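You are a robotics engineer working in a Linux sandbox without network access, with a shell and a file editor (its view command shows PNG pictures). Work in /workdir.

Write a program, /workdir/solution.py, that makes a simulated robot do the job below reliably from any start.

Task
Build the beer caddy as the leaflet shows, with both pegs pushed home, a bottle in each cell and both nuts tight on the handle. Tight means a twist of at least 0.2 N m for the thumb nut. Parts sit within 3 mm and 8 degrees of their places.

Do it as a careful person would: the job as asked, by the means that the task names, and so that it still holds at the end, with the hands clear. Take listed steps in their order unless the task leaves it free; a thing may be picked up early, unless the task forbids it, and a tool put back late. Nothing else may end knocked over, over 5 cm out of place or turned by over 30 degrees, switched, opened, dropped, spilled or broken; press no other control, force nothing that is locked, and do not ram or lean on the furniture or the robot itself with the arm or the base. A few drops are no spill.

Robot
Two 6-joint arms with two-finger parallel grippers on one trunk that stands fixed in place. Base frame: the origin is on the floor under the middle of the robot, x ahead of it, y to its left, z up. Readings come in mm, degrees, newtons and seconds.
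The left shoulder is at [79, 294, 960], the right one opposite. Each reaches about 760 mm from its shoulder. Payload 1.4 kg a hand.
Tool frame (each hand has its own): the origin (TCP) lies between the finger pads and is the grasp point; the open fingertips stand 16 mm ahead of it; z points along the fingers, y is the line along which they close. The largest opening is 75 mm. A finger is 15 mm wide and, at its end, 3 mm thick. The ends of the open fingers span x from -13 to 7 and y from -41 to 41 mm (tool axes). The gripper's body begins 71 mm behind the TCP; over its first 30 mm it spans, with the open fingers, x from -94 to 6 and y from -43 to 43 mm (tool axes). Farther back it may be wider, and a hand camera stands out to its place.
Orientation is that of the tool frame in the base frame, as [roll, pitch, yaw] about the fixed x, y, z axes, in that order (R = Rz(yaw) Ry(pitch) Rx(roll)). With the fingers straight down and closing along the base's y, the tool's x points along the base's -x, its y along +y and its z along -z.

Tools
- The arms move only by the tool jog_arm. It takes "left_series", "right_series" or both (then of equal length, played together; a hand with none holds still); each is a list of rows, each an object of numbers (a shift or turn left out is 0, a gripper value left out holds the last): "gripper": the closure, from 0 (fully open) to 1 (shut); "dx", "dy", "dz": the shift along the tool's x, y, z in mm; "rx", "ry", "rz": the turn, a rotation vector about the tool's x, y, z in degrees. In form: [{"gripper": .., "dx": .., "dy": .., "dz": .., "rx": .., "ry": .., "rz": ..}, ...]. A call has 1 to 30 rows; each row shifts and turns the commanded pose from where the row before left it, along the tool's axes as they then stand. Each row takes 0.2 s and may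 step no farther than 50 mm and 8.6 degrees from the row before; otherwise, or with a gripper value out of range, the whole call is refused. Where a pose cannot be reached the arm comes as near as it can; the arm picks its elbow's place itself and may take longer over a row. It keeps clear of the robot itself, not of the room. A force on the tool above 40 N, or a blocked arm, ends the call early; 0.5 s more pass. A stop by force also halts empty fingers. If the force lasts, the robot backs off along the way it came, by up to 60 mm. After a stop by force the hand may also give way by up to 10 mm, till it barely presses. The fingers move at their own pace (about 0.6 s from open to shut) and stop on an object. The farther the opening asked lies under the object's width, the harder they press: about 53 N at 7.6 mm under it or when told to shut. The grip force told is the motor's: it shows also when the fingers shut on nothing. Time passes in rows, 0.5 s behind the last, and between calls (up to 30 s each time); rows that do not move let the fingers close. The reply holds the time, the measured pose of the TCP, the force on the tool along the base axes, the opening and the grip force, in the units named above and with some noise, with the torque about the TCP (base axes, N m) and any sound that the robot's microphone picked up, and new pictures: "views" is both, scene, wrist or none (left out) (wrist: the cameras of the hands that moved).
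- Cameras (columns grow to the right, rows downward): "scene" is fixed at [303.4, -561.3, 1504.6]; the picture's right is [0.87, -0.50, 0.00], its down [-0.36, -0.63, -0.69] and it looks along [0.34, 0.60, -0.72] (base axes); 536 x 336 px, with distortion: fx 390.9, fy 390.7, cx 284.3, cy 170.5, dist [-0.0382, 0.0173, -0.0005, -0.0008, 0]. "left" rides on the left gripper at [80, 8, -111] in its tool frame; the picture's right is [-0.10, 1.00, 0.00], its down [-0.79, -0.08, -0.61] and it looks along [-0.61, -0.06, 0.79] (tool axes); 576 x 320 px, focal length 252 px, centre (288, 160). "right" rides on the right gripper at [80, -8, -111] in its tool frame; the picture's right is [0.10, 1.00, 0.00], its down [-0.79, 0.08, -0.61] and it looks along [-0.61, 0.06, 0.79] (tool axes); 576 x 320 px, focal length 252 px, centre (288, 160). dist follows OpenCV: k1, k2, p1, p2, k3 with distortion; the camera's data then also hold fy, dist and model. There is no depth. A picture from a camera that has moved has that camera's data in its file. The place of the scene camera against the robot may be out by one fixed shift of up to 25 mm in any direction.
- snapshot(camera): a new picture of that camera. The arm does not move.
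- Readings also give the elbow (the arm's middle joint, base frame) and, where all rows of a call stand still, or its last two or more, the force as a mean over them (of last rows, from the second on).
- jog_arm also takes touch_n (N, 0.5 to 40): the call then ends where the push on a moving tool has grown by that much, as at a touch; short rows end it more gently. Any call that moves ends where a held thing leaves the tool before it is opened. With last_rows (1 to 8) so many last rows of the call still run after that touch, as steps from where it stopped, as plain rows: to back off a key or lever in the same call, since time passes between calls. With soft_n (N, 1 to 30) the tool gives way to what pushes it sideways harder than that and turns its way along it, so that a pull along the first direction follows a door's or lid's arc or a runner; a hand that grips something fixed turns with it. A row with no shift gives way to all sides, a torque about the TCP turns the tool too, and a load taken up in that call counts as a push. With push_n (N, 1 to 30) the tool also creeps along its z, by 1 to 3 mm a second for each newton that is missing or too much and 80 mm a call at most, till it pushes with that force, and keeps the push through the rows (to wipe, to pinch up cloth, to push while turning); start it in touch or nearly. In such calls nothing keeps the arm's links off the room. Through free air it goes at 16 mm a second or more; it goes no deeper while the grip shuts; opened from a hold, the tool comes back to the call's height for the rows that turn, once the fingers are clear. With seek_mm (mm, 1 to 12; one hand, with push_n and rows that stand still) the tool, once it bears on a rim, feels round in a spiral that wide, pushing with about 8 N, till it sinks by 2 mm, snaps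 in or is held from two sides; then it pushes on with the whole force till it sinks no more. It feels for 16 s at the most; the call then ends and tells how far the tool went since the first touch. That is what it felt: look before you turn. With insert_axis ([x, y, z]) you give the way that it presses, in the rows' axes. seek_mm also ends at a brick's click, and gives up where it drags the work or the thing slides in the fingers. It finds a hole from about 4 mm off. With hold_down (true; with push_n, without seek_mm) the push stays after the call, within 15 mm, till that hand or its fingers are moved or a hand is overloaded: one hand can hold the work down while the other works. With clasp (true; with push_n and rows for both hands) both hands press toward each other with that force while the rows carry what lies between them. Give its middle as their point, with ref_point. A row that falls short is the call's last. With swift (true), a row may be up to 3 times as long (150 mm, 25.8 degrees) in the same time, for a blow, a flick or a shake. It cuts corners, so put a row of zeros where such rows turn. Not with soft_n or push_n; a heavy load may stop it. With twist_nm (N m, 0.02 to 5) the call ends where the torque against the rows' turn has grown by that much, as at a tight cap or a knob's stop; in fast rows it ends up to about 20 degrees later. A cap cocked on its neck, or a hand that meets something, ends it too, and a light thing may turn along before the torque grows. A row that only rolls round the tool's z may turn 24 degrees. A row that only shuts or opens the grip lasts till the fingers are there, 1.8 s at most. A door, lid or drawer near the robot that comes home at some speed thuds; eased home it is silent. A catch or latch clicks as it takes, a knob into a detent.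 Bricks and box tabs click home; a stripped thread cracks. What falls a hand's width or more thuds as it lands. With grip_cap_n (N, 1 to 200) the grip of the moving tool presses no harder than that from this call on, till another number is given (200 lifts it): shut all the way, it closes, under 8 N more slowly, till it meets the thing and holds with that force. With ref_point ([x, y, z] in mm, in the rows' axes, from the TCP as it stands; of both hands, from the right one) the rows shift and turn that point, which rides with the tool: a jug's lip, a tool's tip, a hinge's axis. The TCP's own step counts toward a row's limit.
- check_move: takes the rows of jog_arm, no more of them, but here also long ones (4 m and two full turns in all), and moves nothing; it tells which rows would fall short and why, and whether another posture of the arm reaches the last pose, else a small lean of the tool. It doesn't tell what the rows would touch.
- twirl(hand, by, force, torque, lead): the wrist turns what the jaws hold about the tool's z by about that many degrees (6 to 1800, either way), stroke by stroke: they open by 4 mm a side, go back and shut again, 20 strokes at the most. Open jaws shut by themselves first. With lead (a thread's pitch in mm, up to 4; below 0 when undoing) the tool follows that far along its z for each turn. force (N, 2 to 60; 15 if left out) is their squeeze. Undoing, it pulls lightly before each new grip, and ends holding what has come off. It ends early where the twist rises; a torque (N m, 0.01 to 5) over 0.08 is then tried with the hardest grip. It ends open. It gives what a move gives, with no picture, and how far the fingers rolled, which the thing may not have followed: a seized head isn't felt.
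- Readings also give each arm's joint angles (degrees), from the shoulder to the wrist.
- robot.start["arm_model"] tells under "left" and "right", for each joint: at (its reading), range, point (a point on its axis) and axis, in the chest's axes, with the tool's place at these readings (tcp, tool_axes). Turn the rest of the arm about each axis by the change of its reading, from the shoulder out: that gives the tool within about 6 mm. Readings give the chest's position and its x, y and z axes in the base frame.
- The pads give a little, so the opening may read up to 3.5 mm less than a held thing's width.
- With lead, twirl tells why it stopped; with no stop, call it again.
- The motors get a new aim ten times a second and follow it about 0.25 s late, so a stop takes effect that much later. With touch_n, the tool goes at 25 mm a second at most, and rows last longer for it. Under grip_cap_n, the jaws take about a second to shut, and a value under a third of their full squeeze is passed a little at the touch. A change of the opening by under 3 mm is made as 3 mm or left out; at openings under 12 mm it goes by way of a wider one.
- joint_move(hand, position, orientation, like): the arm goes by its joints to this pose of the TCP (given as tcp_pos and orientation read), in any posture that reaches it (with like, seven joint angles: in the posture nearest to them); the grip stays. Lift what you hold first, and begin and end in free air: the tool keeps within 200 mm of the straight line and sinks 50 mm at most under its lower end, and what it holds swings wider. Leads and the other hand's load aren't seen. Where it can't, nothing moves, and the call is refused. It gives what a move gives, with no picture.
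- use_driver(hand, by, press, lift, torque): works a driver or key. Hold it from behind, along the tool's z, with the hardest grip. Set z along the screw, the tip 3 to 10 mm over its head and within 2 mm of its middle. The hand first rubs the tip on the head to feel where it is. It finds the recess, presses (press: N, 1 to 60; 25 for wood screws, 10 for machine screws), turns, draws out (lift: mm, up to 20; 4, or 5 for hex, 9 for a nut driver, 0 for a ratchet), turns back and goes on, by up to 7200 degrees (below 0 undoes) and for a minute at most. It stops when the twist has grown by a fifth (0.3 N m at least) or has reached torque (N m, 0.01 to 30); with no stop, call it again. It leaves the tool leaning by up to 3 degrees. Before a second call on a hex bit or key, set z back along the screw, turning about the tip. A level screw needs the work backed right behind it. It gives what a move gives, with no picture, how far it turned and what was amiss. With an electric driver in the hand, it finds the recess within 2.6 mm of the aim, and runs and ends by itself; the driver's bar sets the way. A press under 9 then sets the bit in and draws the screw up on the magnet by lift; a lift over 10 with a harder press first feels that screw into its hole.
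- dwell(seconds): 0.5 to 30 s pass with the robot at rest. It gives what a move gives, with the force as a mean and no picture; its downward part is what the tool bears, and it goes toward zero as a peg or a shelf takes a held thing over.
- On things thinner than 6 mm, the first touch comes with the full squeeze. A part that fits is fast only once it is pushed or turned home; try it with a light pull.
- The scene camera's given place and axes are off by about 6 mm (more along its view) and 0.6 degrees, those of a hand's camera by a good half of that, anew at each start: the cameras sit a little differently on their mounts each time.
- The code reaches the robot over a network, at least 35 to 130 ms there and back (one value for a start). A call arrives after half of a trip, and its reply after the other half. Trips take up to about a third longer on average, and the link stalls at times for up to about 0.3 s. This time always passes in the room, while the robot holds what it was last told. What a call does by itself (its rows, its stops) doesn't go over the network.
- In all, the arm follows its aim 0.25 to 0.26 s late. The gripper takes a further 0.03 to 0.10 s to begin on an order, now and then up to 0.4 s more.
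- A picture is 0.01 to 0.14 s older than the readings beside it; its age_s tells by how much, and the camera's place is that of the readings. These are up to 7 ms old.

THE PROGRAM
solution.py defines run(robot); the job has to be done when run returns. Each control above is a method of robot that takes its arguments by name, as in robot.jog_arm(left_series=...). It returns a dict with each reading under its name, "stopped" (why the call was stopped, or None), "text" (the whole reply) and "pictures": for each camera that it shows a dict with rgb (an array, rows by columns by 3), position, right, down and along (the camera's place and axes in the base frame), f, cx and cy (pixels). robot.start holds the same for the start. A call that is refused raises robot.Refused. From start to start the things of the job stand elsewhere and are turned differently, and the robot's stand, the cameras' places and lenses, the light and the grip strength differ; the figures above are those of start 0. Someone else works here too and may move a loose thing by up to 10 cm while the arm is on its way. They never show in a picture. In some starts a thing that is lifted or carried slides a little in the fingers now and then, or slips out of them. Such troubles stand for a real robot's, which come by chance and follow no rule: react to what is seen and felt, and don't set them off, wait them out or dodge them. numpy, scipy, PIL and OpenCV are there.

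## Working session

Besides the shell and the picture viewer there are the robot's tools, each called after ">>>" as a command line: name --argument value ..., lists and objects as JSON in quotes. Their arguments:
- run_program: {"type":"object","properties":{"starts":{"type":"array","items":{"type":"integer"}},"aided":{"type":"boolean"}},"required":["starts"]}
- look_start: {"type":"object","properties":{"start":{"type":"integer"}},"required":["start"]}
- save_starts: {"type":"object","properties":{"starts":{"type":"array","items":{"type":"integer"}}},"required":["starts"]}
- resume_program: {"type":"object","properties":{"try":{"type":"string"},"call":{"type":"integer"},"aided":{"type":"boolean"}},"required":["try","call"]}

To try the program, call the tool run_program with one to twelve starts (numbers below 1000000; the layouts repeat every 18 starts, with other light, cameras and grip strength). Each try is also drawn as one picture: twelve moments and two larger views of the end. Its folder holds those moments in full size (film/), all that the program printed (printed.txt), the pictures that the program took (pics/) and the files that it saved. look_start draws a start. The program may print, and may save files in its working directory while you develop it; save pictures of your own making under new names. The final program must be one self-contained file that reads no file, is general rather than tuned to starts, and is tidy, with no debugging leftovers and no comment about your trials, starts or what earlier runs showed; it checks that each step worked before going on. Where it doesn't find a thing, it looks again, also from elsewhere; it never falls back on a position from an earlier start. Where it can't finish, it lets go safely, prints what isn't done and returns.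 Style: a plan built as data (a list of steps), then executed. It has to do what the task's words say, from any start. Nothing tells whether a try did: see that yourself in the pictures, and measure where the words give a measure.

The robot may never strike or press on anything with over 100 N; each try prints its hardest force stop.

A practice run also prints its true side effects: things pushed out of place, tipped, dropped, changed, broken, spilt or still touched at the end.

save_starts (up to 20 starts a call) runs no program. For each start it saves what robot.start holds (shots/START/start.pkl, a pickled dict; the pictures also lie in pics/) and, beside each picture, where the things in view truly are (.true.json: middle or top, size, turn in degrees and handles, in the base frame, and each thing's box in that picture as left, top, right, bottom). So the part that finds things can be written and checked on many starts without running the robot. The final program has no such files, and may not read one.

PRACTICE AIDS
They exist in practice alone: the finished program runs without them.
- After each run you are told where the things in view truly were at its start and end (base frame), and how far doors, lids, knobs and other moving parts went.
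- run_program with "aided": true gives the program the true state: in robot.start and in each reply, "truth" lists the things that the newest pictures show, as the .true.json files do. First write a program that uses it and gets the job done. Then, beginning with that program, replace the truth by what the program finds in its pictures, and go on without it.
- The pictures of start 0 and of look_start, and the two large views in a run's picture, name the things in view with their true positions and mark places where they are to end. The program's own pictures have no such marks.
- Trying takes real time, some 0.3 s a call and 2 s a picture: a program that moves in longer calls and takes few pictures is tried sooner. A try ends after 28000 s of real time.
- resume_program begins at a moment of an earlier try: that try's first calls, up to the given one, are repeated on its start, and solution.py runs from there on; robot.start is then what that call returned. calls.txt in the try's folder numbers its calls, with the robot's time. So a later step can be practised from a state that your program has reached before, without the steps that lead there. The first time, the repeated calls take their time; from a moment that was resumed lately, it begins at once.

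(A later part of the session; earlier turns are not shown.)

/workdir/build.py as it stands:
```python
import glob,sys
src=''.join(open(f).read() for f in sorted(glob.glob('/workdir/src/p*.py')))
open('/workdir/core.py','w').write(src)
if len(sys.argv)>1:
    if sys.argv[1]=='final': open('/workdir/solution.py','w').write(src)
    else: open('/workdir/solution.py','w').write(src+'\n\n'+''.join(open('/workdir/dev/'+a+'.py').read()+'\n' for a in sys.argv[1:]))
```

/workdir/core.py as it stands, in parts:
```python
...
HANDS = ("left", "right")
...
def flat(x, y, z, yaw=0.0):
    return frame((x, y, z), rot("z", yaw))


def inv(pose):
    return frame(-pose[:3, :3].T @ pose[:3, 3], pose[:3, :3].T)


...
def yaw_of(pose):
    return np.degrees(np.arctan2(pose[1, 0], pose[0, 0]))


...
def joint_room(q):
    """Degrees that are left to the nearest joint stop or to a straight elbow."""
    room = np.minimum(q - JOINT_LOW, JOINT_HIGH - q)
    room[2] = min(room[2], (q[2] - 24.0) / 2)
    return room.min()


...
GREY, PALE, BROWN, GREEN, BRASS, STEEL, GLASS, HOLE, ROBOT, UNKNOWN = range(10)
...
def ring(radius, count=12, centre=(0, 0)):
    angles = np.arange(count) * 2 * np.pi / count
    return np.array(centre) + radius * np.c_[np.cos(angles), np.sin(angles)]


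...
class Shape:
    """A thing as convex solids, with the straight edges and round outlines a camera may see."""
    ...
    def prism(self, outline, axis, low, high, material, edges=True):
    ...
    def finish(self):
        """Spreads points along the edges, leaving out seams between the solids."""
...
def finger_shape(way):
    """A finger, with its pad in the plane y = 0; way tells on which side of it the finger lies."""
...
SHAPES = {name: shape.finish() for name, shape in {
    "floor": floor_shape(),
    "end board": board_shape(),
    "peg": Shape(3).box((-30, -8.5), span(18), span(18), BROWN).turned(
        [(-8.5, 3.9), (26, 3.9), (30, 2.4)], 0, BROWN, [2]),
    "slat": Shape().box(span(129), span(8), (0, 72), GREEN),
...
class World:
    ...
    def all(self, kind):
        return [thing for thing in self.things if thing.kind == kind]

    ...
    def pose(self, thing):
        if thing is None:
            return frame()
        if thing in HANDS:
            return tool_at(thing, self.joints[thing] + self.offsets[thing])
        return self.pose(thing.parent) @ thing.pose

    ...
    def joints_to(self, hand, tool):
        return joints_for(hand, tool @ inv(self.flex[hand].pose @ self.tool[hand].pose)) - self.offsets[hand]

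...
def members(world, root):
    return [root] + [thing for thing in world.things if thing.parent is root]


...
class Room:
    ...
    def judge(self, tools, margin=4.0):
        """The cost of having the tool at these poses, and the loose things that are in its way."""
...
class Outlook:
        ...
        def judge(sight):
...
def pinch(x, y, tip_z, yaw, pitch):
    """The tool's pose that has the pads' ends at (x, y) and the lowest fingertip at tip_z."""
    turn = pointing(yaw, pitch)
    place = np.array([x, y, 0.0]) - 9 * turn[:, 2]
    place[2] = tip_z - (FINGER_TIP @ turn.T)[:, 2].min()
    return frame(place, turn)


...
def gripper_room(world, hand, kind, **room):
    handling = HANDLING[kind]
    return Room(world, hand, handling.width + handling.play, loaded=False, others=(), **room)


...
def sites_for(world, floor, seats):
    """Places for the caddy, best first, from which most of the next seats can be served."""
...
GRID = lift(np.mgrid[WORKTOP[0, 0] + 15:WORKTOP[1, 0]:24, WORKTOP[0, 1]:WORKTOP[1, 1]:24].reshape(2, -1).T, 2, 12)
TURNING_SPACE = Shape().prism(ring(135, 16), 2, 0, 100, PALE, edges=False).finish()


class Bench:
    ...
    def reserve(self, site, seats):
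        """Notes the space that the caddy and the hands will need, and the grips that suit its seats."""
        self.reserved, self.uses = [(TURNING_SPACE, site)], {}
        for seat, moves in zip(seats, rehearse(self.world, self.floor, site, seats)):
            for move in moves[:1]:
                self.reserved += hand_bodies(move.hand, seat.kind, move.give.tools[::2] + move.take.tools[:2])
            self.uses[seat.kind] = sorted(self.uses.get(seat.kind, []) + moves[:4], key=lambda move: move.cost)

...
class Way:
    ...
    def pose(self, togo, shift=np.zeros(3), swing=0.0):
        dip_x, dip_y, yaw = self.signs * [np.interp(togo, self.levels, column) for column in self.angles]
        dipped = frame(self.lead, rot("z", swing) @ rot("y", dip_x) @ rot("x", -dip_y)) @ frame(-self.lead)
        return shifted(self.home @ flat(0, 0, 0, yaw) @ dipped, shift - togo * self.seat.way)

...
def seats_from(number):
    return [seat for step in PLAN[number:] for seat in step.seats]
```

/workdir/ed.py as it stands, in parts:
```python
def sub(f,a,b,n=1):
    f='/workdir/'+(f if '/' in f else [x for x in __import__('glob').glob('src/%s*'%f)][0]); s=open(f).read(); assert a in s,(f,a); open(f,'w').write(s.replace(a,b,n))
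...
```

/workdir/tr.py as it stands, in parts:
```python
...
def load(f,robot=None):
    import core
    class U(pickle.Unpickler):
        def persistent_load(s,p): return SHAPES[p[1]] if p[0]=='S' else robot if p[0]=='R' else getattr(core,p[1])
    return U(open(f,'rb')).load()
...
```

```bash
cd /workdir && cat m4.py mock.py dev/log.py dev/e2.py dev/e3.py dev/cfg.py res.sh lg.sh ed.py
```

```text
from mock import *
import traceback
def dump(o,f):
    class P(pickle.Pickler):
        def persistent_id(s,x):
            if isinstance(x,Shape): return ('S',[k for k,v in SHAPES.items() if v is x][0])
            if isinstance(x,type) and getattr(core,x.__name__,None) is x and x.__module__=='core': return ('C',x.__name__)
    with open(f,'wb') as h: P(h).dump(o)
if __name__=='__main__':
  for s in eval(sys.argv[1]):
    b=make(s,Builder); t=time.time(); out=''
    try:
        for i,st in enumerate(PLAN[:int(sys.argv[2])]):
            for k in range(3):
                try: st.action(b,seats_from(i)); break
                except Changed as e: b.ev.append('(%s)'%e)
            b.ev.append('[%d]'%i)
    except (Trouble,Changed) as e:
        tb=e.__traceback__; fr=[]; loc={}
        while tb: fr.append(tb.tb_frame.f_code.co_name); loc.update({k:v for k,v in tb.tb_frame.f_locals.items() if k in('start','goal','hand','opening','tools')}); tb=tb.tb_next
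        out='FAIL %s %s'%(e,'>'.join(fr[1:])); dump((b.world,loc,b.reserved),f'mk/{s}.pkl')
    print(s,'%.0fs cpu, %.0fs sim'%(time.time()-t,b.rows*.2),re.sub(r'\[\d+\] ','',' '.join(b.ev)).replace('bottle','b').replace('handle','h'),out,flush=True)
from tr import *
import core,sys,time
core.find_missing=lambda *a:None
def make(s,cls=None,verbose=False):
    cls=cls or Bench
    class R: start=pickle.load(open(f'/workdir/shots/{s}/start.pkl','rb'))
    class B(cls):
        rows=0; ev=[]
        def look(self,hand,watched=(),view=None): self.rows+=2; return {}
        def confirm(self,hand,thing): pass
        def slide(self,move):
            super().slide(move); F=self.world.pose(self.floor); self.ev.append('@%.0f,%.0f,%.0f'%(*F[:2,3],yaw_of(F)))
        def watch(self,hand,thing,way):
            self.doubt_of=lambda t,p,n=[1]:(n.pop() if n else 0,np.ones(6)); return super().watch(hand,thing,way)
        def grasp(self,move):
            self.width=HANDLING[move.thing.kind].width; self.ev.append(move.hand[0]+':'+move.thing.kind.split()[0]); return super().grasp(move)
    b=B(R); w=b.world; A=b.arms; b.ev=[]; tr=truth(s)
    w.bench=[T for n,T in tr if n=='slat rack'][0]
    stand=[T for n,T in tr if n=='divider stand'][0]
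    for S,P in((SOUGHT[0],w.bench),(SOUGHT[2],stand)):
        r=w.add(S.members[0][0],P,EXACT)
        for k,*p in S.members[1:]: w.add(k,flat(*p),EXACT,r)
    rnd=np.random.default_rng(s)
    for n,T in tr:
        if n in('floor','bottle','handle','peg','nut'): w.add(n,T@flat(0,0,0,180*(n=='peg')*rnd.integers(2)),EXACT)
    while missing(w):
        k=missing(w)[0].members[0][0]; P=w.bench@flat(*rnd.uniform([-60,-580],[330,-150]),0)
        if Solids([(t.shape,w.pose(t)) for t in w.things]).gaps(apply(P,skin(SHAPES[k],11.))).min()>35: w.add(k,P,EXACT)
    def steer(hand,way,pushes=None): return list(way),np.zeros(6)
    def send(aims,opening=None,**o):
        for h,a in aims.items():
            b.rows+=len(A.commands(h,a))+2; A.aim[h]=a[-1]
            if min(map(joint_room,a))<-3: b.ev.append('LIMIT%.0f'%min(map(joint_room,a)))
            w.joints[h]=a[-1]
            if opening is not None:
                w.opening[h]=opening or getattr(b,'width',0)
                for f,way in zip(w.fingers[h],(1,-1)): f.pose=frame((0,way*w.opening[h]/2,0))
    A.steer=steer; A.send=send; A.picture=lambda h:None
    return b
def top(b,title=''):
    w=b.world; im=np.full((480,400,3),255,np.uint8); P=lambda p:np.c_[(p[:,0]-100)*.5,(500-p[:,1])*.5].astype(np.int32)
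    for sh,T,c in [(sh,T,(225,225,255)) for sh,T in b.reserved]+[(t.shape,w.pose(t),(0,0,0)) for t in w.things]:
        cv2.polylines(im,[cv2.convexHull(P(apply(T,sh.corners)))],True,c)
    cv2.putText(im,title,(5,20),0,0.7,(0,0,0),2); cv2.rectangle(im,(0,0),(399,479),(0,0,0),1)
    return im
import pickle,time,sys,os,traceback
np.set_printoptions(precision=2,suppress=True,linewidth=200)
LOGF=open('log.txt','w')
def log(*a): print(*a,file=LOGF,flush=True)
class Proxy:
    def __init__(s,r,n=0): s.r=r; s.n=n; s.start=r.start; s.Refused=r.Refused; s.t=r.start.get('time',0); s.last={}
    def __getattr__(s,k):
        f=getattr(s.r,k)
        def g(**kw):
            out=f(**kw); s.n+=1; s.t=out.get('time',s.t); s.last=out
            if out.get('stopped'): log('   STOP',s.n,out['stopped'])
            for l in out['text'].split('\n'):
                if l.strip() and l.split(':')[0] not in out and k!='snapshot': log('   TEXT',s.n,l[:300])
            for key in out:
                if not re.match(r'(left|right)_|chest|time|text|taken|stopped|pictures|(left|right) joints allow',key): log('   NOTE',s.n,key,out[key])
            return out
        return g
def _draw(w,hand,view,s=1.5):
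    things,bodies=w.bodies(hand)
    E=Edges(view,w.pose(w.camera[hand]),bodies,list(range(len(things))))
    im=cv2.resize(view.rgb[:,:,::-1].copy(),None,fx=s,fy=s,interpolation=cv2.INTER_CUBIC)
    if len(E.pixel):
        E.measure(3); ch=np.arange(len(E.pixel)); wt=E.nearest(ch,ch*0.,0.9)[1]
        for p,x in zip(E.pixel,wt):
            cv2.circle(im,tuple(np.round(((p+0.5)*s-0.5)*8).astype(int)),7,(0,0,255) if x<0.3 else (0,255,0),-1,cv2.LINE_AA,3)
    return np.ascontiguousarray(im[::-1,::-1])
CALLS=[]
def _dump(o,f):
    import pickle
    class P(pickle.Pickler):
        def persistent_id(s,x):
            if isinstance(x,Shape): return ('S',[k for k,v in SHAPES.items() if v is x][0])
            if isinstance(x,Proxy): return ('R',)
            if isinstance(x,type) and globals().get(x.__name__) is x and x.__module__==Thing.__module__: return ('C',x.__name__)
    with open(f,'wb') as h: P(h).dump(o)
def _load(f,robot=None):
    class U(pickle.Unpickler):
        def persistent_load(s,p): return SHAPES[p[1]] if p[0]=='S' else robot if p[0]=='R' else globals()[p[1]]
    return U(open(f,'rb')).load()
def save(b,name=''):
    r=b.arms.robot; b.arms.reply={k:v for k,v in b.arms.reply.items() if k!='pictures'}
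    _dump((b,r.n),f's{r.n:04d}.pkl'); log(f'== state {r.n} t={r.t} {name}')
def _wrap(cls,name,show):
    f=getattr(cls,name)
    def g(s,*a,**k):
        r=(s.arms if hasattr(s,'arms') else s).robot; log(f'[{r.n} {r.t:.0f}s] {name}',show(*a,**k)); return f(s,*a,**k)
    setattr(cls,name,g)
_look=Bench.look
def look(s,hand,watched=(),view=None):
    view=view or s.arms.picture(hand); r=s.arms.robot; t=time.process_time()
    _dump((s.world,hand,view.rgb,view.f,list(watched)),f'w{r.n:04d}.pkl') if not os.path.exists(f'w{r.n:04d}.pkl') else 0
    sc=_look(s,hand,watched,view)
    log(f'   look {r.n} {hand} {time.process_time()-t:.1f}s',' '.join(f'{t.kind[:6]}:{a:.2f}/{o:.0f}' for t,(a,o) in sc.items() if o>4 and (a<0.6 or t in watched or t.parent in s.world.tool.values())),'| missing',*[m.members[-1][0] for m in missing(s.world)])
    cv2.imwrite(f'o{r.n:04d}.jpg',_draw(s.world,hand,view),[1,88]); return sc
Bench.look=look
_send=Arms.send
def send(s,aims,opening=None,**o):
    before=dict(s.world.joints); out=_send(s,aims,opening,**o)
    CALLS.append(dict(n=s.robot.n,aims=aims,before=before,after=dict(s.world.joints),opening=opening,held={h:getattr(s.world.held(h),'kind',None) for h in HANDS},reply={k:v for k,v in s.reply.items() if k not in('pictures','text')}))
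    return out
Arms.send=send
_follow=Arms.follow
def follow(s,hand,way,opening=None,free=True):
    _follow(s,hand,way,opening,free); CALLS[-1].update(way=list(way),free=free,hand=hand)
    d,t=difference(tool_at(hand,way[-1]),tool_at(hand,s.world.joints[hand]))
    if norm(d)>3.5 or norm(t)>1: log(f'      move {s.robot.n} {hand} rows {len(way)} err',d.round(1),t.round(1),'F',s.force(hand),'w',s.world.opening[hand])
Arms.follow=follow
_wrap(Bench,'grasp',lambda m:(m.hand,m.thing.kind,m.take.pose[:3,3].round(),round(m.cost,1)))
_wrap(Bench,'set_down',lambda m:(m.give.pose[:3,3].round(),round(yaw_of(m.give.pose))))
_wrap(Bench,'slide',lambda m:(m.give.pose[-1][:3,3].round(),round(yaw_of(m.give.pose[-1]))))
_wrap(Bench,'rest',lambda h:h)
def finish(b):
    pickle.dump(CALLS,open('calls.pkl','wb')); save(b,'end')
    for t in b.world.things:
        P=b.world.pose(t); log(t.kind,P[:3,3].round(1),round(yaw_of(P),1),round(tilt_of(P),1))
_wrap(Fitter,'fit',lambda m,s:(m.hand,s.kind))
_wrap(Fitter,'leave',lambda h,t,w:(h,t.kind))
def rel(s,thing,way):
    P=s.on_floor(thing); togo=way.togo(P); Q=way.pose(togo); d=apply(P,way.lead)-apply(Q,way.lead); t=difference(Q,P)[1]
    sd=np.sqrt(np.diag(s.world.doubt(thing,s.floor,apply(s.world.pose(thing),way.lead))))
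    return f'togo {togo:.1f} off {d.round(1)} turn {t.round(1)} sd {sd.round(2)}'
_press=Fitter.press
def press(s,hand,thing,way,steps):
    out=_press(s,hand,thing,way,steps)
    log(f'      press {s.arms.robot.n} rows {len(steps)} goal {steps[-1][0]:.1f} f {norm(steps[-1][3]):.1f} ->',rel(s,thing,way).split(' sd')[0],'F',s.arms.force(hand))
    if os.environ.get('PEEK',PEEK): s.look(other(hand),[thing]); log('        seen',rel(s,thing,way))
    return out
PEEK=False
Fitter.press=press
_lead=Fitter.lead_in
def lead_in(s,hand,thing,way):
    log('   lead_in',way.signs,rel(s,thing,way)); return _lead(s,hand,thing,way)
Fitter.lead_in=lead_in
_watch=Fitter.watch
def watch(s,hand,thing,way,*a,**k):
    log('   before watch',rel(s,thing,way)); e=_watch(s,hand,thing,way,*a,**k); log('   after watch',rel(s,thing,way)); return e
Fitter.watch=watch
SEATS=BOARD_SEATS+PEG_SEATS+SLAT_SEATS+[NOTCHED_SEAT,FORKED_SEAT]+BOTTLE_SEATS+[HANDLE_SEAT]+NUT_SEATS
_leave=Fitter.leave
def leave(s,hand,thing,way):
    _leave(s,hand,thing,way); log('   left at',rel(s,thing,way))
Fitter.leave=leave
def run(robot):
    t=time.time(); b=Fitter(Proxy(robot))
    try:
        b.find_all(); b.move_caddy(SEATS); save(b,'floor')
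        for i in range(2):
            b.add(SEATS[i],SEATS[i:]); save(b,'seat %d'%i)
    except Exception as e: log(traceback.format_exc()); print('FAILED',e)
    finish(b); print('real %.0f cpu %.0f sim %.0f'%(time.time()-t,time.process_time(),b.arms.robot.t))
def run(robot):
    t=time.time(); b,n=_load(STATE,None); b.arms.robot=Proxy(robot,n); b.world.read(robot.start); b.arms.reply=robot.start; b.__class__=Builder
    try:
        for i in TODO:
            (b.add(SEATS[i],SEATS[i:]) if isinstance(i,int) else getattr(b,i)()); save(b,"seat %s"%i)
    except Exception as e: log(traceback.format_exc()); print('FAILED',e)
    finish(b); print('real %.0f cpu %.0f sim %.0f'%(time.time()-t,time.process_time(),b.arms.robot.t))
STATE="/workdir/runs/011_start0/s0086.pkl"
TODO=[2,3,'squeeze_pegs']
PEEK=False
#!/bin/bash
# res.sh state.pkl "[todo]" [peek] [driver]
printf 'STATE="/workdir/%s"\nTODO=%s\nPEEK=%s\n' "$1" "$2" "${3:-False}" > dev/cfg.py; python build.py log cfg ${4:-e3}
#!/bin/bash
# lg.sh run [from-pattern]
sed -n "/${2:-.}/,/== state .* end/p" runs/$1/log.txt | grep -vE "^\s+(\^|~|File|self\.|return|raise|corners|\(b\.add|r=\(s\.arms)|^$|Traceback|During handling" | sed -E 's/np\.float64//g; s/array//g; s/ \| missing$//; s/ +/ /g' | cut -c1-${W:-170}
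def sub(f,a,b,n=1):
    f='/workdir/'+(f if '/' in f else [x for x in __import__('glob').glob('src/%s*'%f)][0]); s=open(f).read(); assert a in s,(f,a); open(f,'w').write(s.replace(a,b,n))
def span(f,a,b,new):
    """replace from the start of a up to (not including) b"""
    f='/workdir/'+(f if '/' in f else [x for x in __import__('glob').glob('src/%s*'%f)][0]); s=open(f).read(); i=s.index(a); j=s.index(b,i+1) if b else len(s); open(f,'w').write(s[:i]+new+s[j:])
```

```bash
cd /workdir && cat src/p6*.py
```

```text
# ---------------------------------------------------------------- room to move, ways and viewpoints

LEVERS = np.array([8.0, 8.0, 7.0, 4.5, 3.2, 2.2])  # mm that the hand goes for a degree of each joint
ARMS_APART = 26.0  # the robot keeps this much more between its arms
TRUNK = (Shape().box((-300, 60), span(440), (0, 1100), ROBOT).box((-300, 163), span(1100), (780, 874), ROBOT)
         .box((0, 118), span(104, 300), (874, 1002), ROBOT).box((0, 118), span(104, -300), (874, 1002), ROBOT).finish())
# From the slat rack's middle: the bench; the wall, leaflet and brewing gear that border the work;
# and the space in which a bottle may stand that has not been found.
BENCH = Shape().box((-112, 600), (-1500, 225), (-60, -9), GREY).finish()
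BORDER = (Shape().box((-600, 600), (225, 300), (-700, 900), GREY).box((520, 600), (-1500, 225), (0, 900), GREY)
          .prism([(345, 0), (440, 300), (520, 300), (520, 0)], 1, -500, 90, GREY)
          .box((178, 520), (-1500, -594), (0, 135), GREY).box((215, 520), (-1500, -680), (0, 300), GREY)
          .box((-80, 178), (-1500, -612), (0, 18), GREY).finish())
UNSEEN = Shape().box(*WORKTOP.T, (0, 168), GREY).finish()


@functools.cache
def skin(shape, spacing):
    """Points all over a shape's surface."""
    points = [shape.corners]
    for piece in shape.solids:
        for a, b, c in piece.corners[ConvexHull(piece.corners).simplices]:
            n = int(2 * max(norm(a - b), norm(b - c), norm(c - a)) / spacing) + 1
            i, j = np.triu_indices(n + 1)
            points.append(a + np.outer(i, b - a) / n + np.outer(j - i, c - a) / n)
    points = np.vstack(points)
    first = np.unique(np.floor(points / spacing), axis=0, return_index=True)[1]
    return np.unique(np.vstack([shape.corners, points[first]]).round(1), axis=0)


def skins(bodies, spacing=11.0):
    return [apply(pose, skin(shape, spacing)) for shape, pose in bodies]


class Solids:
    """Bodies packed for quick questions about distances and lines of sight."""

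    def __init__(self, bodies):
        pieces = [(number, piece, pose) for number, (shape, pose) in enumerate(bodies)
                  for piece in shape.solids if piece.material != HOLE]
        normals = [piece.normals @ pose[:3, :3].T for _, piece, pose in pieces]
        offsets = [piece.offsets + turned @ pose[:3, 3] for (_, piece, pose), turned in zip(pieces, normals)]
        corners = [apply(pose, piece.corners) for _, piece, pose in pieces]
        self.low, self.high = np.array([c.min(0) for c in corners]), np.array([c.max(0) for c in corners])
        self.size, self.owner = len(bodies), np.array([number for number, *_ in pieces])
        self.counts = np.array([len(turned) for turned in normals])
        self.planes = np.c_[np.vstack(normals), -np.concatenate(offsets)].astype(np.float32)

    def near(self, points, reach):
        chosen = ((self.low < points.max(0) + reach) & (self.high > points.min(0) - reach)).all(1)
        counts = self.counts[chosen]
        return self.owner[chosen], self.planes[np.repeat(chosen, self.counts)], np.cumsum(counts) - counts

    def gaps(self, points, most=40.0):
        """For each body, how near the nearest of the points comes to it."""
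        owner, planes, starts = self.near(points, most)
        gaps = np.full(self.size, most)
        if len(starts):
            heights = planes[:, :3] @ points.T.astype(np.float32) + planes[:, 3:]
            np.minimum.at(gaps, owner, np.maximum.reduceat(heights, starts).min(1))
        return gaps

    def in_sight(self, eye, points):
        _, planes, starts = self.near(np.vstack([points, eye]), 0)
        if not len(starts):
            return np.ones(len(points), bool)
        rate = planes[:, :3] @ (points - eye - 2 * unit(points - eye)).T.astype(np.float32)
        cross = -(planes[:, :3] @ eye + planes[:, 3])[:, None] / np.where(np.abs(rate) < 1e-6, 1e-6, rate)
        entry = np.maximum.reduceat(np.where(rate < 0, cross, 0), starts)
        leave = np.minimum.reduceat(np.where(rate >= 0, cross, 1), starts)
        return ~(np.maximum(entry, 0) < np.minimum(leave, 1)).any(0)


class Room:
    """The space that one arm has among all that it must not touch.

    loaded: with what the hand carries; others: the joint angles to reckon with for the other arm."""

    def __init__(self, world, hand, opening=None, ignore=(), extra=(), loaded=True, others=None):
        self.world, self.hand, held = world, hand, world.held(hand)
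        self.load = [(held.shape, held.pose)] if held and loaded else []
        self.gripper = gripper_bodies(hand, world.opening[hand] if opening is None else opening)
        self.parts = skins(self.gripper + self.load)
        self.things = [thing for thing in world.things if thing is not held and thing not in ignore]
        self.bodies = [(thing.shape, world.pose(thing)) for thing in self.things] + list(extra)
        arm = [body for joints in ([world.joints[other(hand)]] if others is None else others)
               for body in world.arm_bodies(other(hand), joints, world.opening[other(hand)])]
        self.other_arm = slice(len(self.bodies), len(self.bodies) + len(arm))
        self.bodies += arm
        if world.bench is not None:
            self.bodies += [(BORDER, world.bench), (BENCH, world.bench)]
        unseen = [(UNSEEN, world.bench)] * (len(world.all("bottle")) < 4)
        if world.bench is None:
            unseen = [(UNSEEN, raised(AHEAD, 75))]
        self.solids, self.trunk = Solids(self.bodies + unseen), Solids([(TRUNK, frame())])
        self.overlooked = None

    def overlook(self, thing):
        """Until further notice, this thing is the one to be touched."""
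        self.overlooked = self.things.index(thing) if thing in self.things else None

    def gaps(self, joints):
        tool = self.world.tool_for(self.hand, joints)
        _, places, axes = chain(self.hand, joints + self.world.offsets[self.hand])
        wrist = apply(link_frame(places[3], places[4], axes[1]), skin(SHAPES["wrist"], 16.0))
        links = np.vstack([np.linspace(places[2], places[3], 7), places[4], (places[3] + places[4]) / 2])
        most = 40.0 + ARMS_APART * (self.other_arm.stop > self.other_arm.start)
        gaps = [self.solids.gaps(apply(tool, points), most) for points in self.parts]
        gaps = np.min(gaps + [self.solids.gaps(links, most + 42) - 42, self.solids.gaps(wrist, most + 6) - 6], axis=0)
        gaps[self.other_arm] -= ARMS_APART
        if self.overlooked is not None:
            gaps[self.overlooked] = gaps.max()
        as_read = apply(tool_at(self.hand, joints), np.vstack(self.parts[2:4]))  # the robot guards its body by the readings
        return np.append(gaps, min(self.trunk.gaps(as_read)[0] + 2, self.trunk.gaps(links, 85.0)[0] - 45))

    def clearance(self, joints):
        return float(self.gaps(joints).min())

    def judge(self, tools, margin=4.0):
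        """The cost of having the tool at these poses, and the loose things that are in its way."""
        joints = [self.world.joints_to(self.hand, tool) for tool in tools]
        spare = min(map(joint_room, joints))
        if spare < margin - 1.5:
            return np.inf, []
        gaps = np.min([self.gaps(angles) for angles in joints], axis=0)
        loose = [n for n, thing in enumerate(self.things) if is_loose(thing) and gaps[n] < margin + 3]
        free = np.delete(gaps, loose).min()
        cost = 4 / (min(spare, 20) + 1) + 6 / min(free, 20) + 3 * len(loose) if free >= margin else np.inf
        return cost, [self.things[n] for n in loose]

    def way_out(self, joints, enough=24.0):
        """Joint angles along the straight line that best leads the hand out of a tight place."""
        tool, now = self.world.tool_for(self.hand, joints), self.gaps(joints)
        best, back = (min(now.min(), enough), []), -tool[:3, 2]
        for direction in unit(np.vstack([back, UP, back + UP, back + UP + lift(ring(1.5, 8), 2, 0)])):
            way = []
            while len(way) < 15 and best[0] < enough - len(way) / 5:
                way = way + [self.world.joints_to(self.hand, shifted(tool, 10 * (len(way) + 1) * direction))]
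                gaps = self.gaps(way[-1])
                if joint_room(way[-1]) < min(joint_room(joints), 0) or (gaps < np.minimum(now, 7) - 1.5).any():
                    break
                best = max(best, (min(gaps.min(), enough) - len(way) / 5, way), key=lambda entry: entry[0])
        return best[1]

    def way(self, start, goal):
        """Joint angles that lead from start to goal by straight stretches, as clear of everything as can be."""
        out, back = [start] + self.way_out(start, 18), [goal] + self.way_out(goal, 18)
        way = self.search(start, goal, 22.0, 0)
        for margin in (22.0, 10.0):
            middle = None if way else self.search(out[-1], back[-1], margin, 400)
            way = out[:-1] + middle + back[-2::-1] if middle else way
        if not way:
            raise NoWay(f"the {self.hand} arm has no free way")
        return way

    def search(self, start, goal, margin, turns):
        ends = [(end, self.gaps(end) - 1.5) for end in (start, goal)]

        def tilt(joints):
            return tilt_of(self.world.tool_for(self.hand, joints) @ self.load[0][1]) if self.load else 0

        def reach(a, b):
            """How far along the stretch from a to b the arm is free."""
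            length, share = max(norm((b - a) * LEVERS), 1e-6), 0.0
            while share < 1:
                joints = a + share * (b - a)
                need = np.min([gaps + margin / 150 * norm((joints - end) * LEVERS) for end, gaps in ends], axis=0)
                spare = (self.gaps(joints) - np.minimum(need, margin)).min()
                if spare < 0 or tilt(joints) > most_tilt:
                    return max(share - 20 / length, 0.0)
                share += (spare + 6) / length
            return 1.0

        most_tilt = max(tilt(start), tilt(goal)) + 25
        if reach(start, goal) == 1:
            return [start, goal]
        trees, random = ([[start]], [[goal]]), self.world.random
        for turn in range(turns):
            aim = self.detour(start, goal, turn)
            branches = []
            for tree in trees[::1 if turn % 2 else -1]:
                branch = min(tree, key=lambda way: norm((way[-1] - aim) * LEVERS))
                share = reach(branch[-1], aim)
                aim = branch[-1] + share * (aim - branch[-1])
                branches.append(branch + [aim])
                if share > 0:
                    tree.append(branches[-1])
            if share == 1:
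                first, second = branches[::1 if turn % 2 else -1]
                return shortened(first + second[-2::-1], reach, random)
        return None

    def detour(self, start, goal, turn):
        """Joint angles to try a way through: mostly higher than the straight stretch, wider each turn."""
        random = self.world.random
        tool = between(tool_at(self.hand, start), tool_at(self.hand, goal), np.clip(random.uniform(-0.3, 1.3), 0, 1))
        size = random.uniform(0.2, 1) * min(1 + turn / 60, 3)
        shift = size * (random.normal(size=3) * 45 + 70 * UP)
        tool = frame(tool[:3, 3] + shift, from_rotvec(size * random.normal(size=3) * [5, 5, 12]) @ tool[:3, :3])
        return np.clip(joints_for(self.hand, tool), JOINT_LOW + [3, 3, 26, 3, 8, 3], JOINT_HIGH - [3, 3, 3, 3, 8, 3])


def shortened(way, reach, random):
    for _ in range(4):
        corners = [way[0]]
        for here, after in zip(way[1:], way[2:]):
            corners += [here] * bool(reach(corners[-1], after) < 1)
        way = corners + way[-1:]
        if len(way) <= 3:
            break
        i = random.integers(len(way) - 3)
        middle = (way[i + 1] + way[i + 2]) / 2
        if reach(way[i], middle) == 1 and reach(middle, way[i + 3]) == 1:
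            way[i + 1:i + 3] = [middle]
    return way


class Outlook:
    """Chooses from where a hand's camera is to look."""

    def __init__(self, world, hand, **room):
        self.world, self.hand, self.room = world, hand, Room(world, hand, **room)
        self.mount, self.solids = world.camera[hand].pose, Solids(Room(world, hand).bodies + [(TRUNK, frame())])
        self.screen = Solids([(shape, inv(self.mount) @ pose) for shape, pose in self.room.gripper[:3] + self.room.load])

    def shown(self, camera, points):
        local = apply(inv(camera), points)
        shown = (np.abs(local[:, :2]) < local[:, 2:] * [1.05, 0.57]).all(1) & (local[:, 2] > 50)
        shown[shown] = self.screen.in_sight(np.zeros(3), local[shown])
        shown[shown] = self.solids.in_sight(camera[:3, 3], points[shown])
        return shown

    def telling(self, camera, thing, point):
        """The information that a picture would give on a thing's shift and turn at a point."""
        pose = self.world.pose(thing)
        places, tangents, labels = thing.shape.edge_points(apply(inv(pose), camera[:3, 3]))
        places, tangents = apply(pose, places), tangents @ pose[:3, :3].T
        shown = self.shown(camera, places)
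        rays, labels = places[shown] - camera[:3, 3], labels[shown]
        pull = np.cross(unit(rays), tangents[shown]) * 252 / (rays @ camera[:3, 2:3])
        effect = np.c_[pull, np.radians(np.cross(places[shown] - point, pull))]
        weight = thing.shape.spacing / 10 / (0.12 + 0.015 * np.bincount(labels, minlength=1)[labels])
        return (effect.T * weight) @ effect + np.eye(6) * 1e-3

    def choose(self, point, cost, farthest=420):
        """Joint angles from which the camera faces a point, in the order of their cost."""
        world, random, found = self.world, self.world.random, []

        def judge(sight):
            azimuth, elevation, distance, across, down, roll = sight
            line = rot("z", azimuth) @ rot("y", elevation)
            turn = line @ rot("y", 90) @ rot("z", 90 + roll) @ rot("y", across) @ rot("x", down)
            camera = frame(point - distance * line[:, 0], turn)
            joints = world.joints_to(self.hand, camera @ inv(self.mount))
            if joint_room(joints) > 4 and distance > 110 and self.room.clearance(joints) > 24:
                way = norm((joints - world.joints[self.hand]) * LEVERS)
                found.append((cost(camera) + way / 4000, tuple(sight), joints))

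        for _ in range(4000):
            if len(found) < 50:
                judge(random.uniform([-120, 5, 130, -38, -22, -40], [120, 85, farthest, 38, 22, 40]))
        for _ in range(70 * bool(found)):
            best = sorted(found, key=lambda entry: entry[0])[random.integers(min(3, len(found)))]
            judge(best[1] + random.normal(size=6) * [8, 6, 20, 8, 6, 10])
        return [joints for *_, joints in sorted(found, key=lambda entry: entry[0])]

    def on_pair(self, thing, bases, point, weights):
        """Views that tell most on how a thing's point stands to the others; weights tell what matters."""
        known = np.linalg.inv(self.world.doubt(thing, bases[0], point) + np.eye(6) * 1e-4)

        def cost(camera):
            noise = np.linalg.inv(self.telling(camera, thing, point))
            noise += np.linalg.inv(sum(self.telling(camera, base, point) for base in bases))
            ray = point - camera[:3, 3]
            noise[:3, :3] += (ray @ ray * np.eye(3) + 30 * np.outer(ray, ray)) * 0.0005 ** 2
            return np.log(np.diag(np.linalg.inv(known + np.linalg.inv(noise))) @ np.square(weights)) / 2

        return self.choose(point, cost)

    def on_points(self, points, weights):
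        """Views that show most of some points, and from near."""
        def cost(camera):
            nearness = np.minimum(330 / np.linalg.norm(points - camera[:3, 3], axis=1), 1) ** 2
            return -np.log((weights * nearness) @ self.shown(camera, points) + 1e-3)

        return self.choose(points[self.world.random.choice(len(points), p=weights / weights.sum())], cost)
```

```bash
cd /workdir && cat src/p2*.py | sed -n 95,205p; ls v | head -50; ls start0/pics
```

```text
        keep = mouths | ((filled != 8) & (filled < 15))
        self.points, self.tangents, self.labels = points[keep], tangents[keep], labels[keep]
        return self

    def edge_points(self, eye):
        """Edge points, their directions and their edges' numbers, as seen from a point."""
        points, tangents, labels = [self.points], [self.tangents], [self.labels]
        for number, (axis, z0, r0, z1, r1) in enumerate(self.rounds):
            seen, slope = np.delete(eye, axis), (r1 - r0) / (z1 - z0)
            cosine = (r0 + slope * (eye[axis] - z0)) / max(norm(seen), 1e-6)
            if abs(cosine) >= 1:
                continue
            count = max(1, round((z1 - z0) / self.spacing))
            for way in (0, 1):
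                angle = np.arctan2(seen[1], seen[0]) + (2 * way - 1) * np.arccos(cosine)
                out = np.array([[np.cos(angle), np.sin(angle)]])
                a, b = lift(r0 * out, axis, z0)[0], lift(r1 * out, axis, z1)[0]
                points.append(a + np.outer((np.arange(count) + 0.5) / count, b - a))
                tangents.append(np.tile(unit(b - a), (count, 1)))
                labels.append(np.full(count, len(self.lines) + 2 * number + way))
        return np.vstack(points), np.vstack(tangents), np.concatenate(labels)


def span(size, middle=0.0):
    return middle - size / 2, middle + size / 2


def floor_shape():
    shape = Shape().box(span(184), span(160), (0, 24), PALE)
    for end in (-1, 1):
        shape.hole(rectangle(*span(12.8, 66 * end), *span(80.8)), 2, 24)
        shape.hole(ring(4.25, 12, (0, 14)), 0, 92 * end)
    return shape.hole(rectangle(*span(6.8), *span(120.4)), 2, 24)


def board_shape():
    shape = Shape().box(span(12), span(80), (0, 20), PALE).box((-6, 1), span(156), (20, 104), PALE)
    for across in ((-78, -69.2), (-60, 60), (69.2, 78)):
        shape.box((1, 6), across, (20, 104), PALE)
    shape.prism([(-52, 104), (52, 104), (15, 205), (-15, 205)], 0, -6, 6, PALE)
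    return shape.turned([(205, 3), (237, 3)], 2, STEEL)


def divider_shape(whole, cut):
    shape = Shape().box(span(119), span(6), whole, BROWN)
    return shape.box((-59.5, -3.5), span(6), cut, BROWN).box((3.5, 59.5), span(6), cut, BROWN)


def handle_shape():
    shape = Shape().box(span(168), span(26), (0, 16), BROWN)
    return shape.hole(ring(3.7, 12, (-66, 0)), 2, 16).hole(ring(3.7, 12, (66, 0)), 2, 16)


def bottle_shape():
    shape = Shape().turned([(0, 27), (40, 27)], 2, GLASS, [1]).turned([(40, 27), (80, 27)], 2, UNKNOWN, [1])
    shape.turned([(80, 27), (100, 27), (120, 19.3), (140, 11.7), (158, 11.7)], 2, GLASS)
    return shape.turned([(158, 15), (168, 15)], 2, BRASS, [0, 1])


FINGER_TIP = np.array([(5.5, .1, 15.7), (5.5, 2.9, 15.7), (-5.4, .1, 15.7), (-5.4, 2, 15.7), (-17.3, .1, 2.6)])


def finger_shape(way):
    """A finger, with its pad in the plane y = 0; way tells on which side of it the finger lies."""
    shape, mirror = Shape(4), np.array([1, way, 1])
    tip = FINGER_TIP * mirror
    knee = np.array([(6.1, 7.4, -11.7), (6.1, 1.6, -11.7), (-29.1, .6, -11.7), (-29.1, 5, -11.7)]) * mirror
    root = np.array([(7.4, 22.7, -52), (7.4, 4, -52), (-46.4, 1.8, -31), (-71, 4, -52), (-71, 20, -52)]) * mirror
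    shape.solids += [solid(np.vstack([tip, knee]), ROBOT), solid(np.vstack([knee, root]), ROBOT)]
    shape.lines += [(tip[1], knee[0]), (knee[0], root[0]), (tip[0], tip[1]), (tip[0], tip[2]),
                    (tip[2], tip[4]), (tip[4], knee[2]), (knee[2], root[2])]
    return shape.box((-92, 7.5), sorted((4 * way, 24 * way)), (-70, -52), ROBOT, edges=False)


def hand_shape(side):
    shape = Shape().box((-94, 7), span(90), (-101, -70), ROBOT, edges=False)
    shape.box((-20, 7), sorted((0, 45 * side)), (-76, -62), ROBOT, edges=False)
    return shape.box((-74, -14), span(60), (-195, -101), ROBOT, edges=False)


def camera_shape(side):
    shape = Shape().box((74, 104), span(30, 8 * side), (-136, -106), ROBOT, edges=False)
    return shape.box((-14, 74), span(14, 4 * side), (-128, -112), ROBOT, edges=False)


SHAPES = {name: shape.finish() for name, shape in {
    "floor": floor_shape(),
    "end board": board_shape(),
    "peg": Shape(3).box((-30, -8.5), span(18), span(18), BROWN).turned(
        [(-8.5, 3.9), (26, 3.9), (30, 2.4)], 0, BROWN, [2]),
    "slat": Shape().box(span(129), span(8), (0, 72), GREEN),
    "notched divider": divider_shape((0, 40), (40, 72)),
    "forked divider": divider_shape((32, 64), (0, 32)),
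    "bottle": bottle_shape(),
    "handle": handle_shape(),
    "nut": Shape(3).turned([(0, 12.5), (14, 12.5)], 2, BRASS, [0, 1]).hole(ring(3.5), 2, 14),
    "board rack": Shape().box(span(104), span(100), (0, 23.6), PALE),
    "slat rack": Shape().box(span(124), span(146), (0, 13.8), PALE),
    "divider stand": Shape().box(span(133.5), span(27.5), (0, 13.8), PALE),
    "finger +": finger_shape(1), "finger -": finger_shape(-1),
    "left hand": hand_shape(1), "right hand": hand_shape(-1),
    "left camera": camera_shape(1), "right camera": camera_shape(-1),
    "link": Shape().box(span(310), span(70), span(70), ROBOT, edges=False),
    "wrist": Shape().prism(ring(31, 12, (37, 0)), 2, -30, 90, ROBOT, edges=False).prism(
        [(-67, -20), (-37, -30), (37, 30), (37, 90), (3, 90), (-67, 20)], 1, -32, 32, ROBOT, edges=False),
}.items()}


def gripper_bodies(hand, opening):
    return [(SHAPES["finger +"], frame((0, opening / 2, 0))), (SHAPES["finger -"], frame((0, -opening / 2, 0))),
            (SHAPES[hand + " hand"], frame()), (SHAPES[hand + " camera"], frame())]
a.png
b.png
c.png
m0.png
m1.png
m2.png
o1.txt
o2.txt
000_left.json
000_left.png
000_right.json
000_right.png
000_scene.json
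000_scene.png
```

View /workdir/start0/pics/000_scene.png

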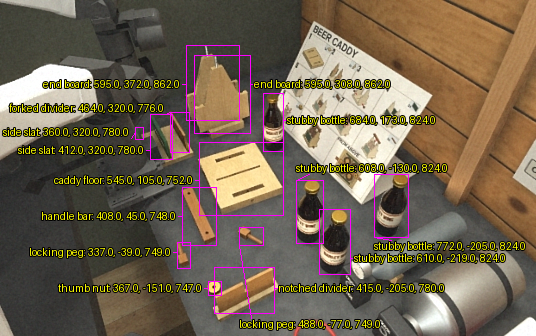

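```bash
cd /workdir && python - <<'E'
from ed import *
sub('p9','TURNING_SPACE = Shape().prism(ring(135, 16), 2, 0, 100, PALE, edges=False).finish()\n','')
sub('p9','(TURNING_SPACE, site)','(SHAPES["turning space"], site)')
sub('p2','    "finger +": finger_shape(1)','    "turning space": Shape().prism(ring(135, 16), 2, 0, 100, PALE, edges=False),\n    "finger +": finger_shape(1)')
E
python build.py; export OMP_NUM_THREADS=1; python m4.py "[0]" 99; cat m5.py; sed -n 1,400p src/p1*.py | sed -n 95,197p
```

```text
0 60s cpu, 151s sim l:h l:floor @473,96,114 l:end l:end r:peg [3] FAIL there is no place for the caddy that the arms can reach turn_round>move_caddy
from mock import *
for s in eval(sys.argv[1]):
    w,L,res=load(f'mk/{s}.pkl'); h=L['hand']
    if 'goal' not in L: continue
    R=Room(w,h,L.get('opening')); names=[t.kind for t in R.things]+['arm%d'%i for i in range(7)]+['border','bench','trunk']
    print(s,h,'held',getattr(w.held(h),'kind',None),'other',w.joints[other(h)].round())
    for k in('start','goal'):
        g=R.gaps(L[k]); print('  ',k,L[k].round(),w.tool_for(h,L[k])[:3,3].round(),[(names[i],round(g[i])) for i in np.argsort(g)[:4]])
    return frame(point + rotation @ (pose[:3, 3] - point), rotation @ pose[:3, :3])


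def yaw_of(pose):
    return np.degrees(np.arctan2(pose[1, 0], pose[0, 0]))


def tilt_of(pose):
    return np.degrees(np.arccos(np.clip(pose[2, 2], -1, 1)))


def wrap(degrees, period=360.0):
    return (degrees + period / 2) % period - period / 2


def norm(vector):
    return float(np.linalg.norm(vector))


def unit(vectors):
    return vectors / np.maximum(np.linalg.norm(vectors, axis=-1, keepdims=True), 1e-9)


def pointing(yaw=0.0, pitch=0.0, roll=0.0):
    """Tool axes with the fingers down, then swung forward by pitch and turned by yaw."""
    return rot("z", yaw) @ rot("y", -pitch) @ rot("x", roll) @ np.diag([-1.0, 1.0, -1.0])


# ---------------------------------------------------------------- the arms' kinematics

JOINT_LOW = np.array([-148.0, -88.0, 2.0, -88.0, 2.0, -118.0])
JOINT_HIGH = np.array([173.0, 118.0, 161.0, 88.0, 178.0, 118.0])
FLANGE_TO_TOOL = np.array([[0.0, 0.0, 1.0], [0.0, 1.0, 0.0], [-1.0, 0.0, 0.0]])
WRIST_TO_TCP = np.array([166.3, 0.0, -44.0])
UPPER_ARM, FOREARM, WRIST_LINK = 264.0, np.array([245.0, 0.0, 60.0]), 74.0


def side_of(hand):
    return 1.0 if hand == "left" else -1.0


def other(hand):
    return HANDS[hand == "left"]


def arm_base(hand):
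    return np.array([60.0, 300.0 * side_of(hand), 960.0])


def chain(hand, q):
    """The tool's pose, and each joint's place and axis, at the joint angles q."""
    s = side_of(hand)
    r1 = rot("z", -s * q[0])
    r2 = r1 @ rot("y", q[1])
    r3 = r2 @ rot("y", q[2] - 90)
    r4 = r3 @ rot("y", q[3])
    r5 = r4 @ rot("z", s * (q[4] - 90))
    r6 = r5 @ rot("x", -s * q[5])
    base = arm_base(hand)
    shoulder = base + 20 * r1[:, 0]
    elbow = shoulder + UPPER_ARM * r2[:, 2]
    bend = elbow + r3 @ FOREARM
    wrist = bend + WRIST_LINK * r4[:, 0]
    tool = frame(wrist + r6 @ WRIST_TO_TCP, r6 @ FLANGE_TO_TOOL)
    places = np.array([base, shoulder, elbow, bend, wrist, wrist])
    axes = np.array([-s * UP, r1[:, 1], r1[:, 1], r1[:, 1], s * r4[:, 2], -s * r5[:, 0]])
    return tool, places, axes


def link_frame(start, end, axis):
    along = unit(end - start)
    return frame((start + end) / 2, np.c_[along, axis, np.cross(along, axis)])


def tool_at(hand, q):
    return chain(hand, q)[0]


def joints_for(hand, tool):
    """Joint angles for a pose of the tool; beyond the reach, those of the straight arm."""
    s = side_of(hand)
    flange = tool[:3, :3] @ FLANGE_TO_TOOL.T
    wrist = tool[:3, 3] - flange @ WRIST_TO_TCP - arm_base(hand)
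    swing = np.degrees(np.arctan2(wrist[1], wrist[0]))
    local = rot("z", -swing) @ flange
    side = np.degrees(np.arcsin(np.clip(local[1, 0], -1, 1)))
    dip = np.arctan2(-local[2, 0], local[0, 0])
    rest = (rot("y", np.degrees(dip)) @ rot("z", side)).T @ local
    roll = np.degrees(np.arctan2(rest[2, 1], rest[1, 1]))
    out = np.hypot(wrist[0], wrist[1]) - 20 - WRIST_LINK * np.cos(dip)
    up = wrist[2] + WRIST_LINK * np.sin(dip)
    a, b, d = UPPER_ARM, norm(FOREARM), max(np.hypot(out, up), 20.0)
    lean = np.arctan2(out, up) - np.arccos(np.clip((a * a + d * d - b * b) / (2 * a * d), -1, 1))
    elbow = np.arccos(np.clip((d * d - a * a - b * b) / (2 * a * b), -1, 1)) + np.arctan2(60, 245)
    q2, q3 = np.degrees(lean), np.degrees(elbow)
    return np.array([-s * swing, q2, q3, np.degrees(dip) - q2 - q3 + 90, 90 + s * side, -s * roll])


def joint_room(q):
    """Degrees that are left to the nearest joint stop or to a straight elbow."""
    room = np.minimum(q - JOINT_LOW, JOINT_HIGH - q)
    room[2] = min(room[2], (q[2] - 24.0) / 2)
    return room.min()
```

```bash
cd /workdir && export OMP_NUM_THREADS=1; cat > m6.py <<'E'
from mock import *
from m4 import *
w,L,res=load(f'mk/{sys.argv[1]}.pkl'); floor=w.all('floor')[0]
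print(w.pose(floor)[:3,3].round(),yaw_of(w.pose(floor)),w.bench[:3,3])
t=time.time(); sites=sites_for(w,floor,seats_from(4)[:-7]); print(len(sites),time.time()-t,[(*s[:2,3].round(),round(yaw_of(s))) for s in sites[:6]])
now=w.pose(floor); caddy=members(w,floor)
for b in [t for t in caddy if t.kind=='end board']:
  for hand in HANDS:
    room=gripper_room(w,hand,'end board',ignore=caddy)
    for yaw,pitch in [(y,p) for y in (90,270) for p in (0,10,25,45,70)]:
        grip=pinch(0,0,172,yaw,pitch); s=''
        for a in range(-200,201,10):
            T=now@flat(0,0,0,a)@inv(now)@w.pose(b)@grip
            q=w.joints_to(hand,T); s+='.' if joint_room(q)<2.5 else 'x' if room.judge([T])[0]==np.inf else 'O' if a==0 else 'o'
        print(round(b.pose[0,3]),hand[0],yaw,'%2d'%pitch,s)
E
python m6.py 0
```

```text
[473.  96. 740.] -65.91080535184133 [412. 320. 740.]
48 23.537245750427246 [(np.float64(385.0), np.float64(96.0), 133), (np.float64(385.0), np.float64(91.0), 136), (np.float64(385.0), np.float64(97.0), 136), (np.float64(385.0), np.float64(97.0), 137), (np.float64(385.0), np.float64(96.0), 136), (np.float64(385.0), np.float64(99.0), 138)]
66 l 90  0 .oooooooo............................oooo
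66 l 90 10 ooooooooo.......................ooooooooo
66 l 90 25 oooooooo....................ooooooooooooo
66 l 90 45 ooooooo...................ooooooooooooooo
66 l 90 70 ooooo.....................ooooooooooooooo
66 l 270  0 ....oooooooo............................o
66 l 270 10 ....ooooooooooooo.......................o
66 l 270 25 .....oooooooooooooooO....................
66 l 270 45 ......ooooooooooooooOo...................
66 l 270 70 ........ooooooooooooOoo..................
66 r 90  0 .........................................
66 r 90 10 .........................................
66 r 90 25 .......oooo..............................
66 r 90 45 .ooooooooooo.........................oooo
66 r 90 70 oooooooooooo.......................oooooo
66 r 270  0 .........................................
66 r 270 10 .........................................
66 r 270 25 ................oooo.....................
66 r 270 45 ...............oooooOooooo...............
66 r 270 70 ...............oooooOooooooo.............
-66 l 90  0 ...................oOoooooo..............
-66 l 90 10 ..............ooooooOoooooo..............
-66 l 90 25 ..........ooooooooooOooooo...............
-66 l 90 45 ........ooooooooooooOoooo................
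-66 l 90 70 ........ooooooooooooOoo..................
-66 l 270  0 ......................oooooooo...........
-66 l 270 10 ......................ooooooooooooo......
-66 l 270 25 ooo....................oooooooooooooooo..
-66 l 270 45 oooo....................oooooooooooooooo.
-66 l 270 70 ooooo.....................ooooooooooooooo
-66 r 90  0 .........................................
-66 r 90 10 .........................................
-66 r 90 25 .........................oooo............
-66 r 90 45 ...................oOooooooooo...........
-66 r 90 70 .................oooOooooooooo...........
-66 r 270  0 .........................................
-66 r 270 10 .........................................
-66 r 270 25 oo................................oooo...
-66 r 270 45 oooooooo.........................oooooooo
-66 r 270 70 oooooooooo.......................oooooooo
```

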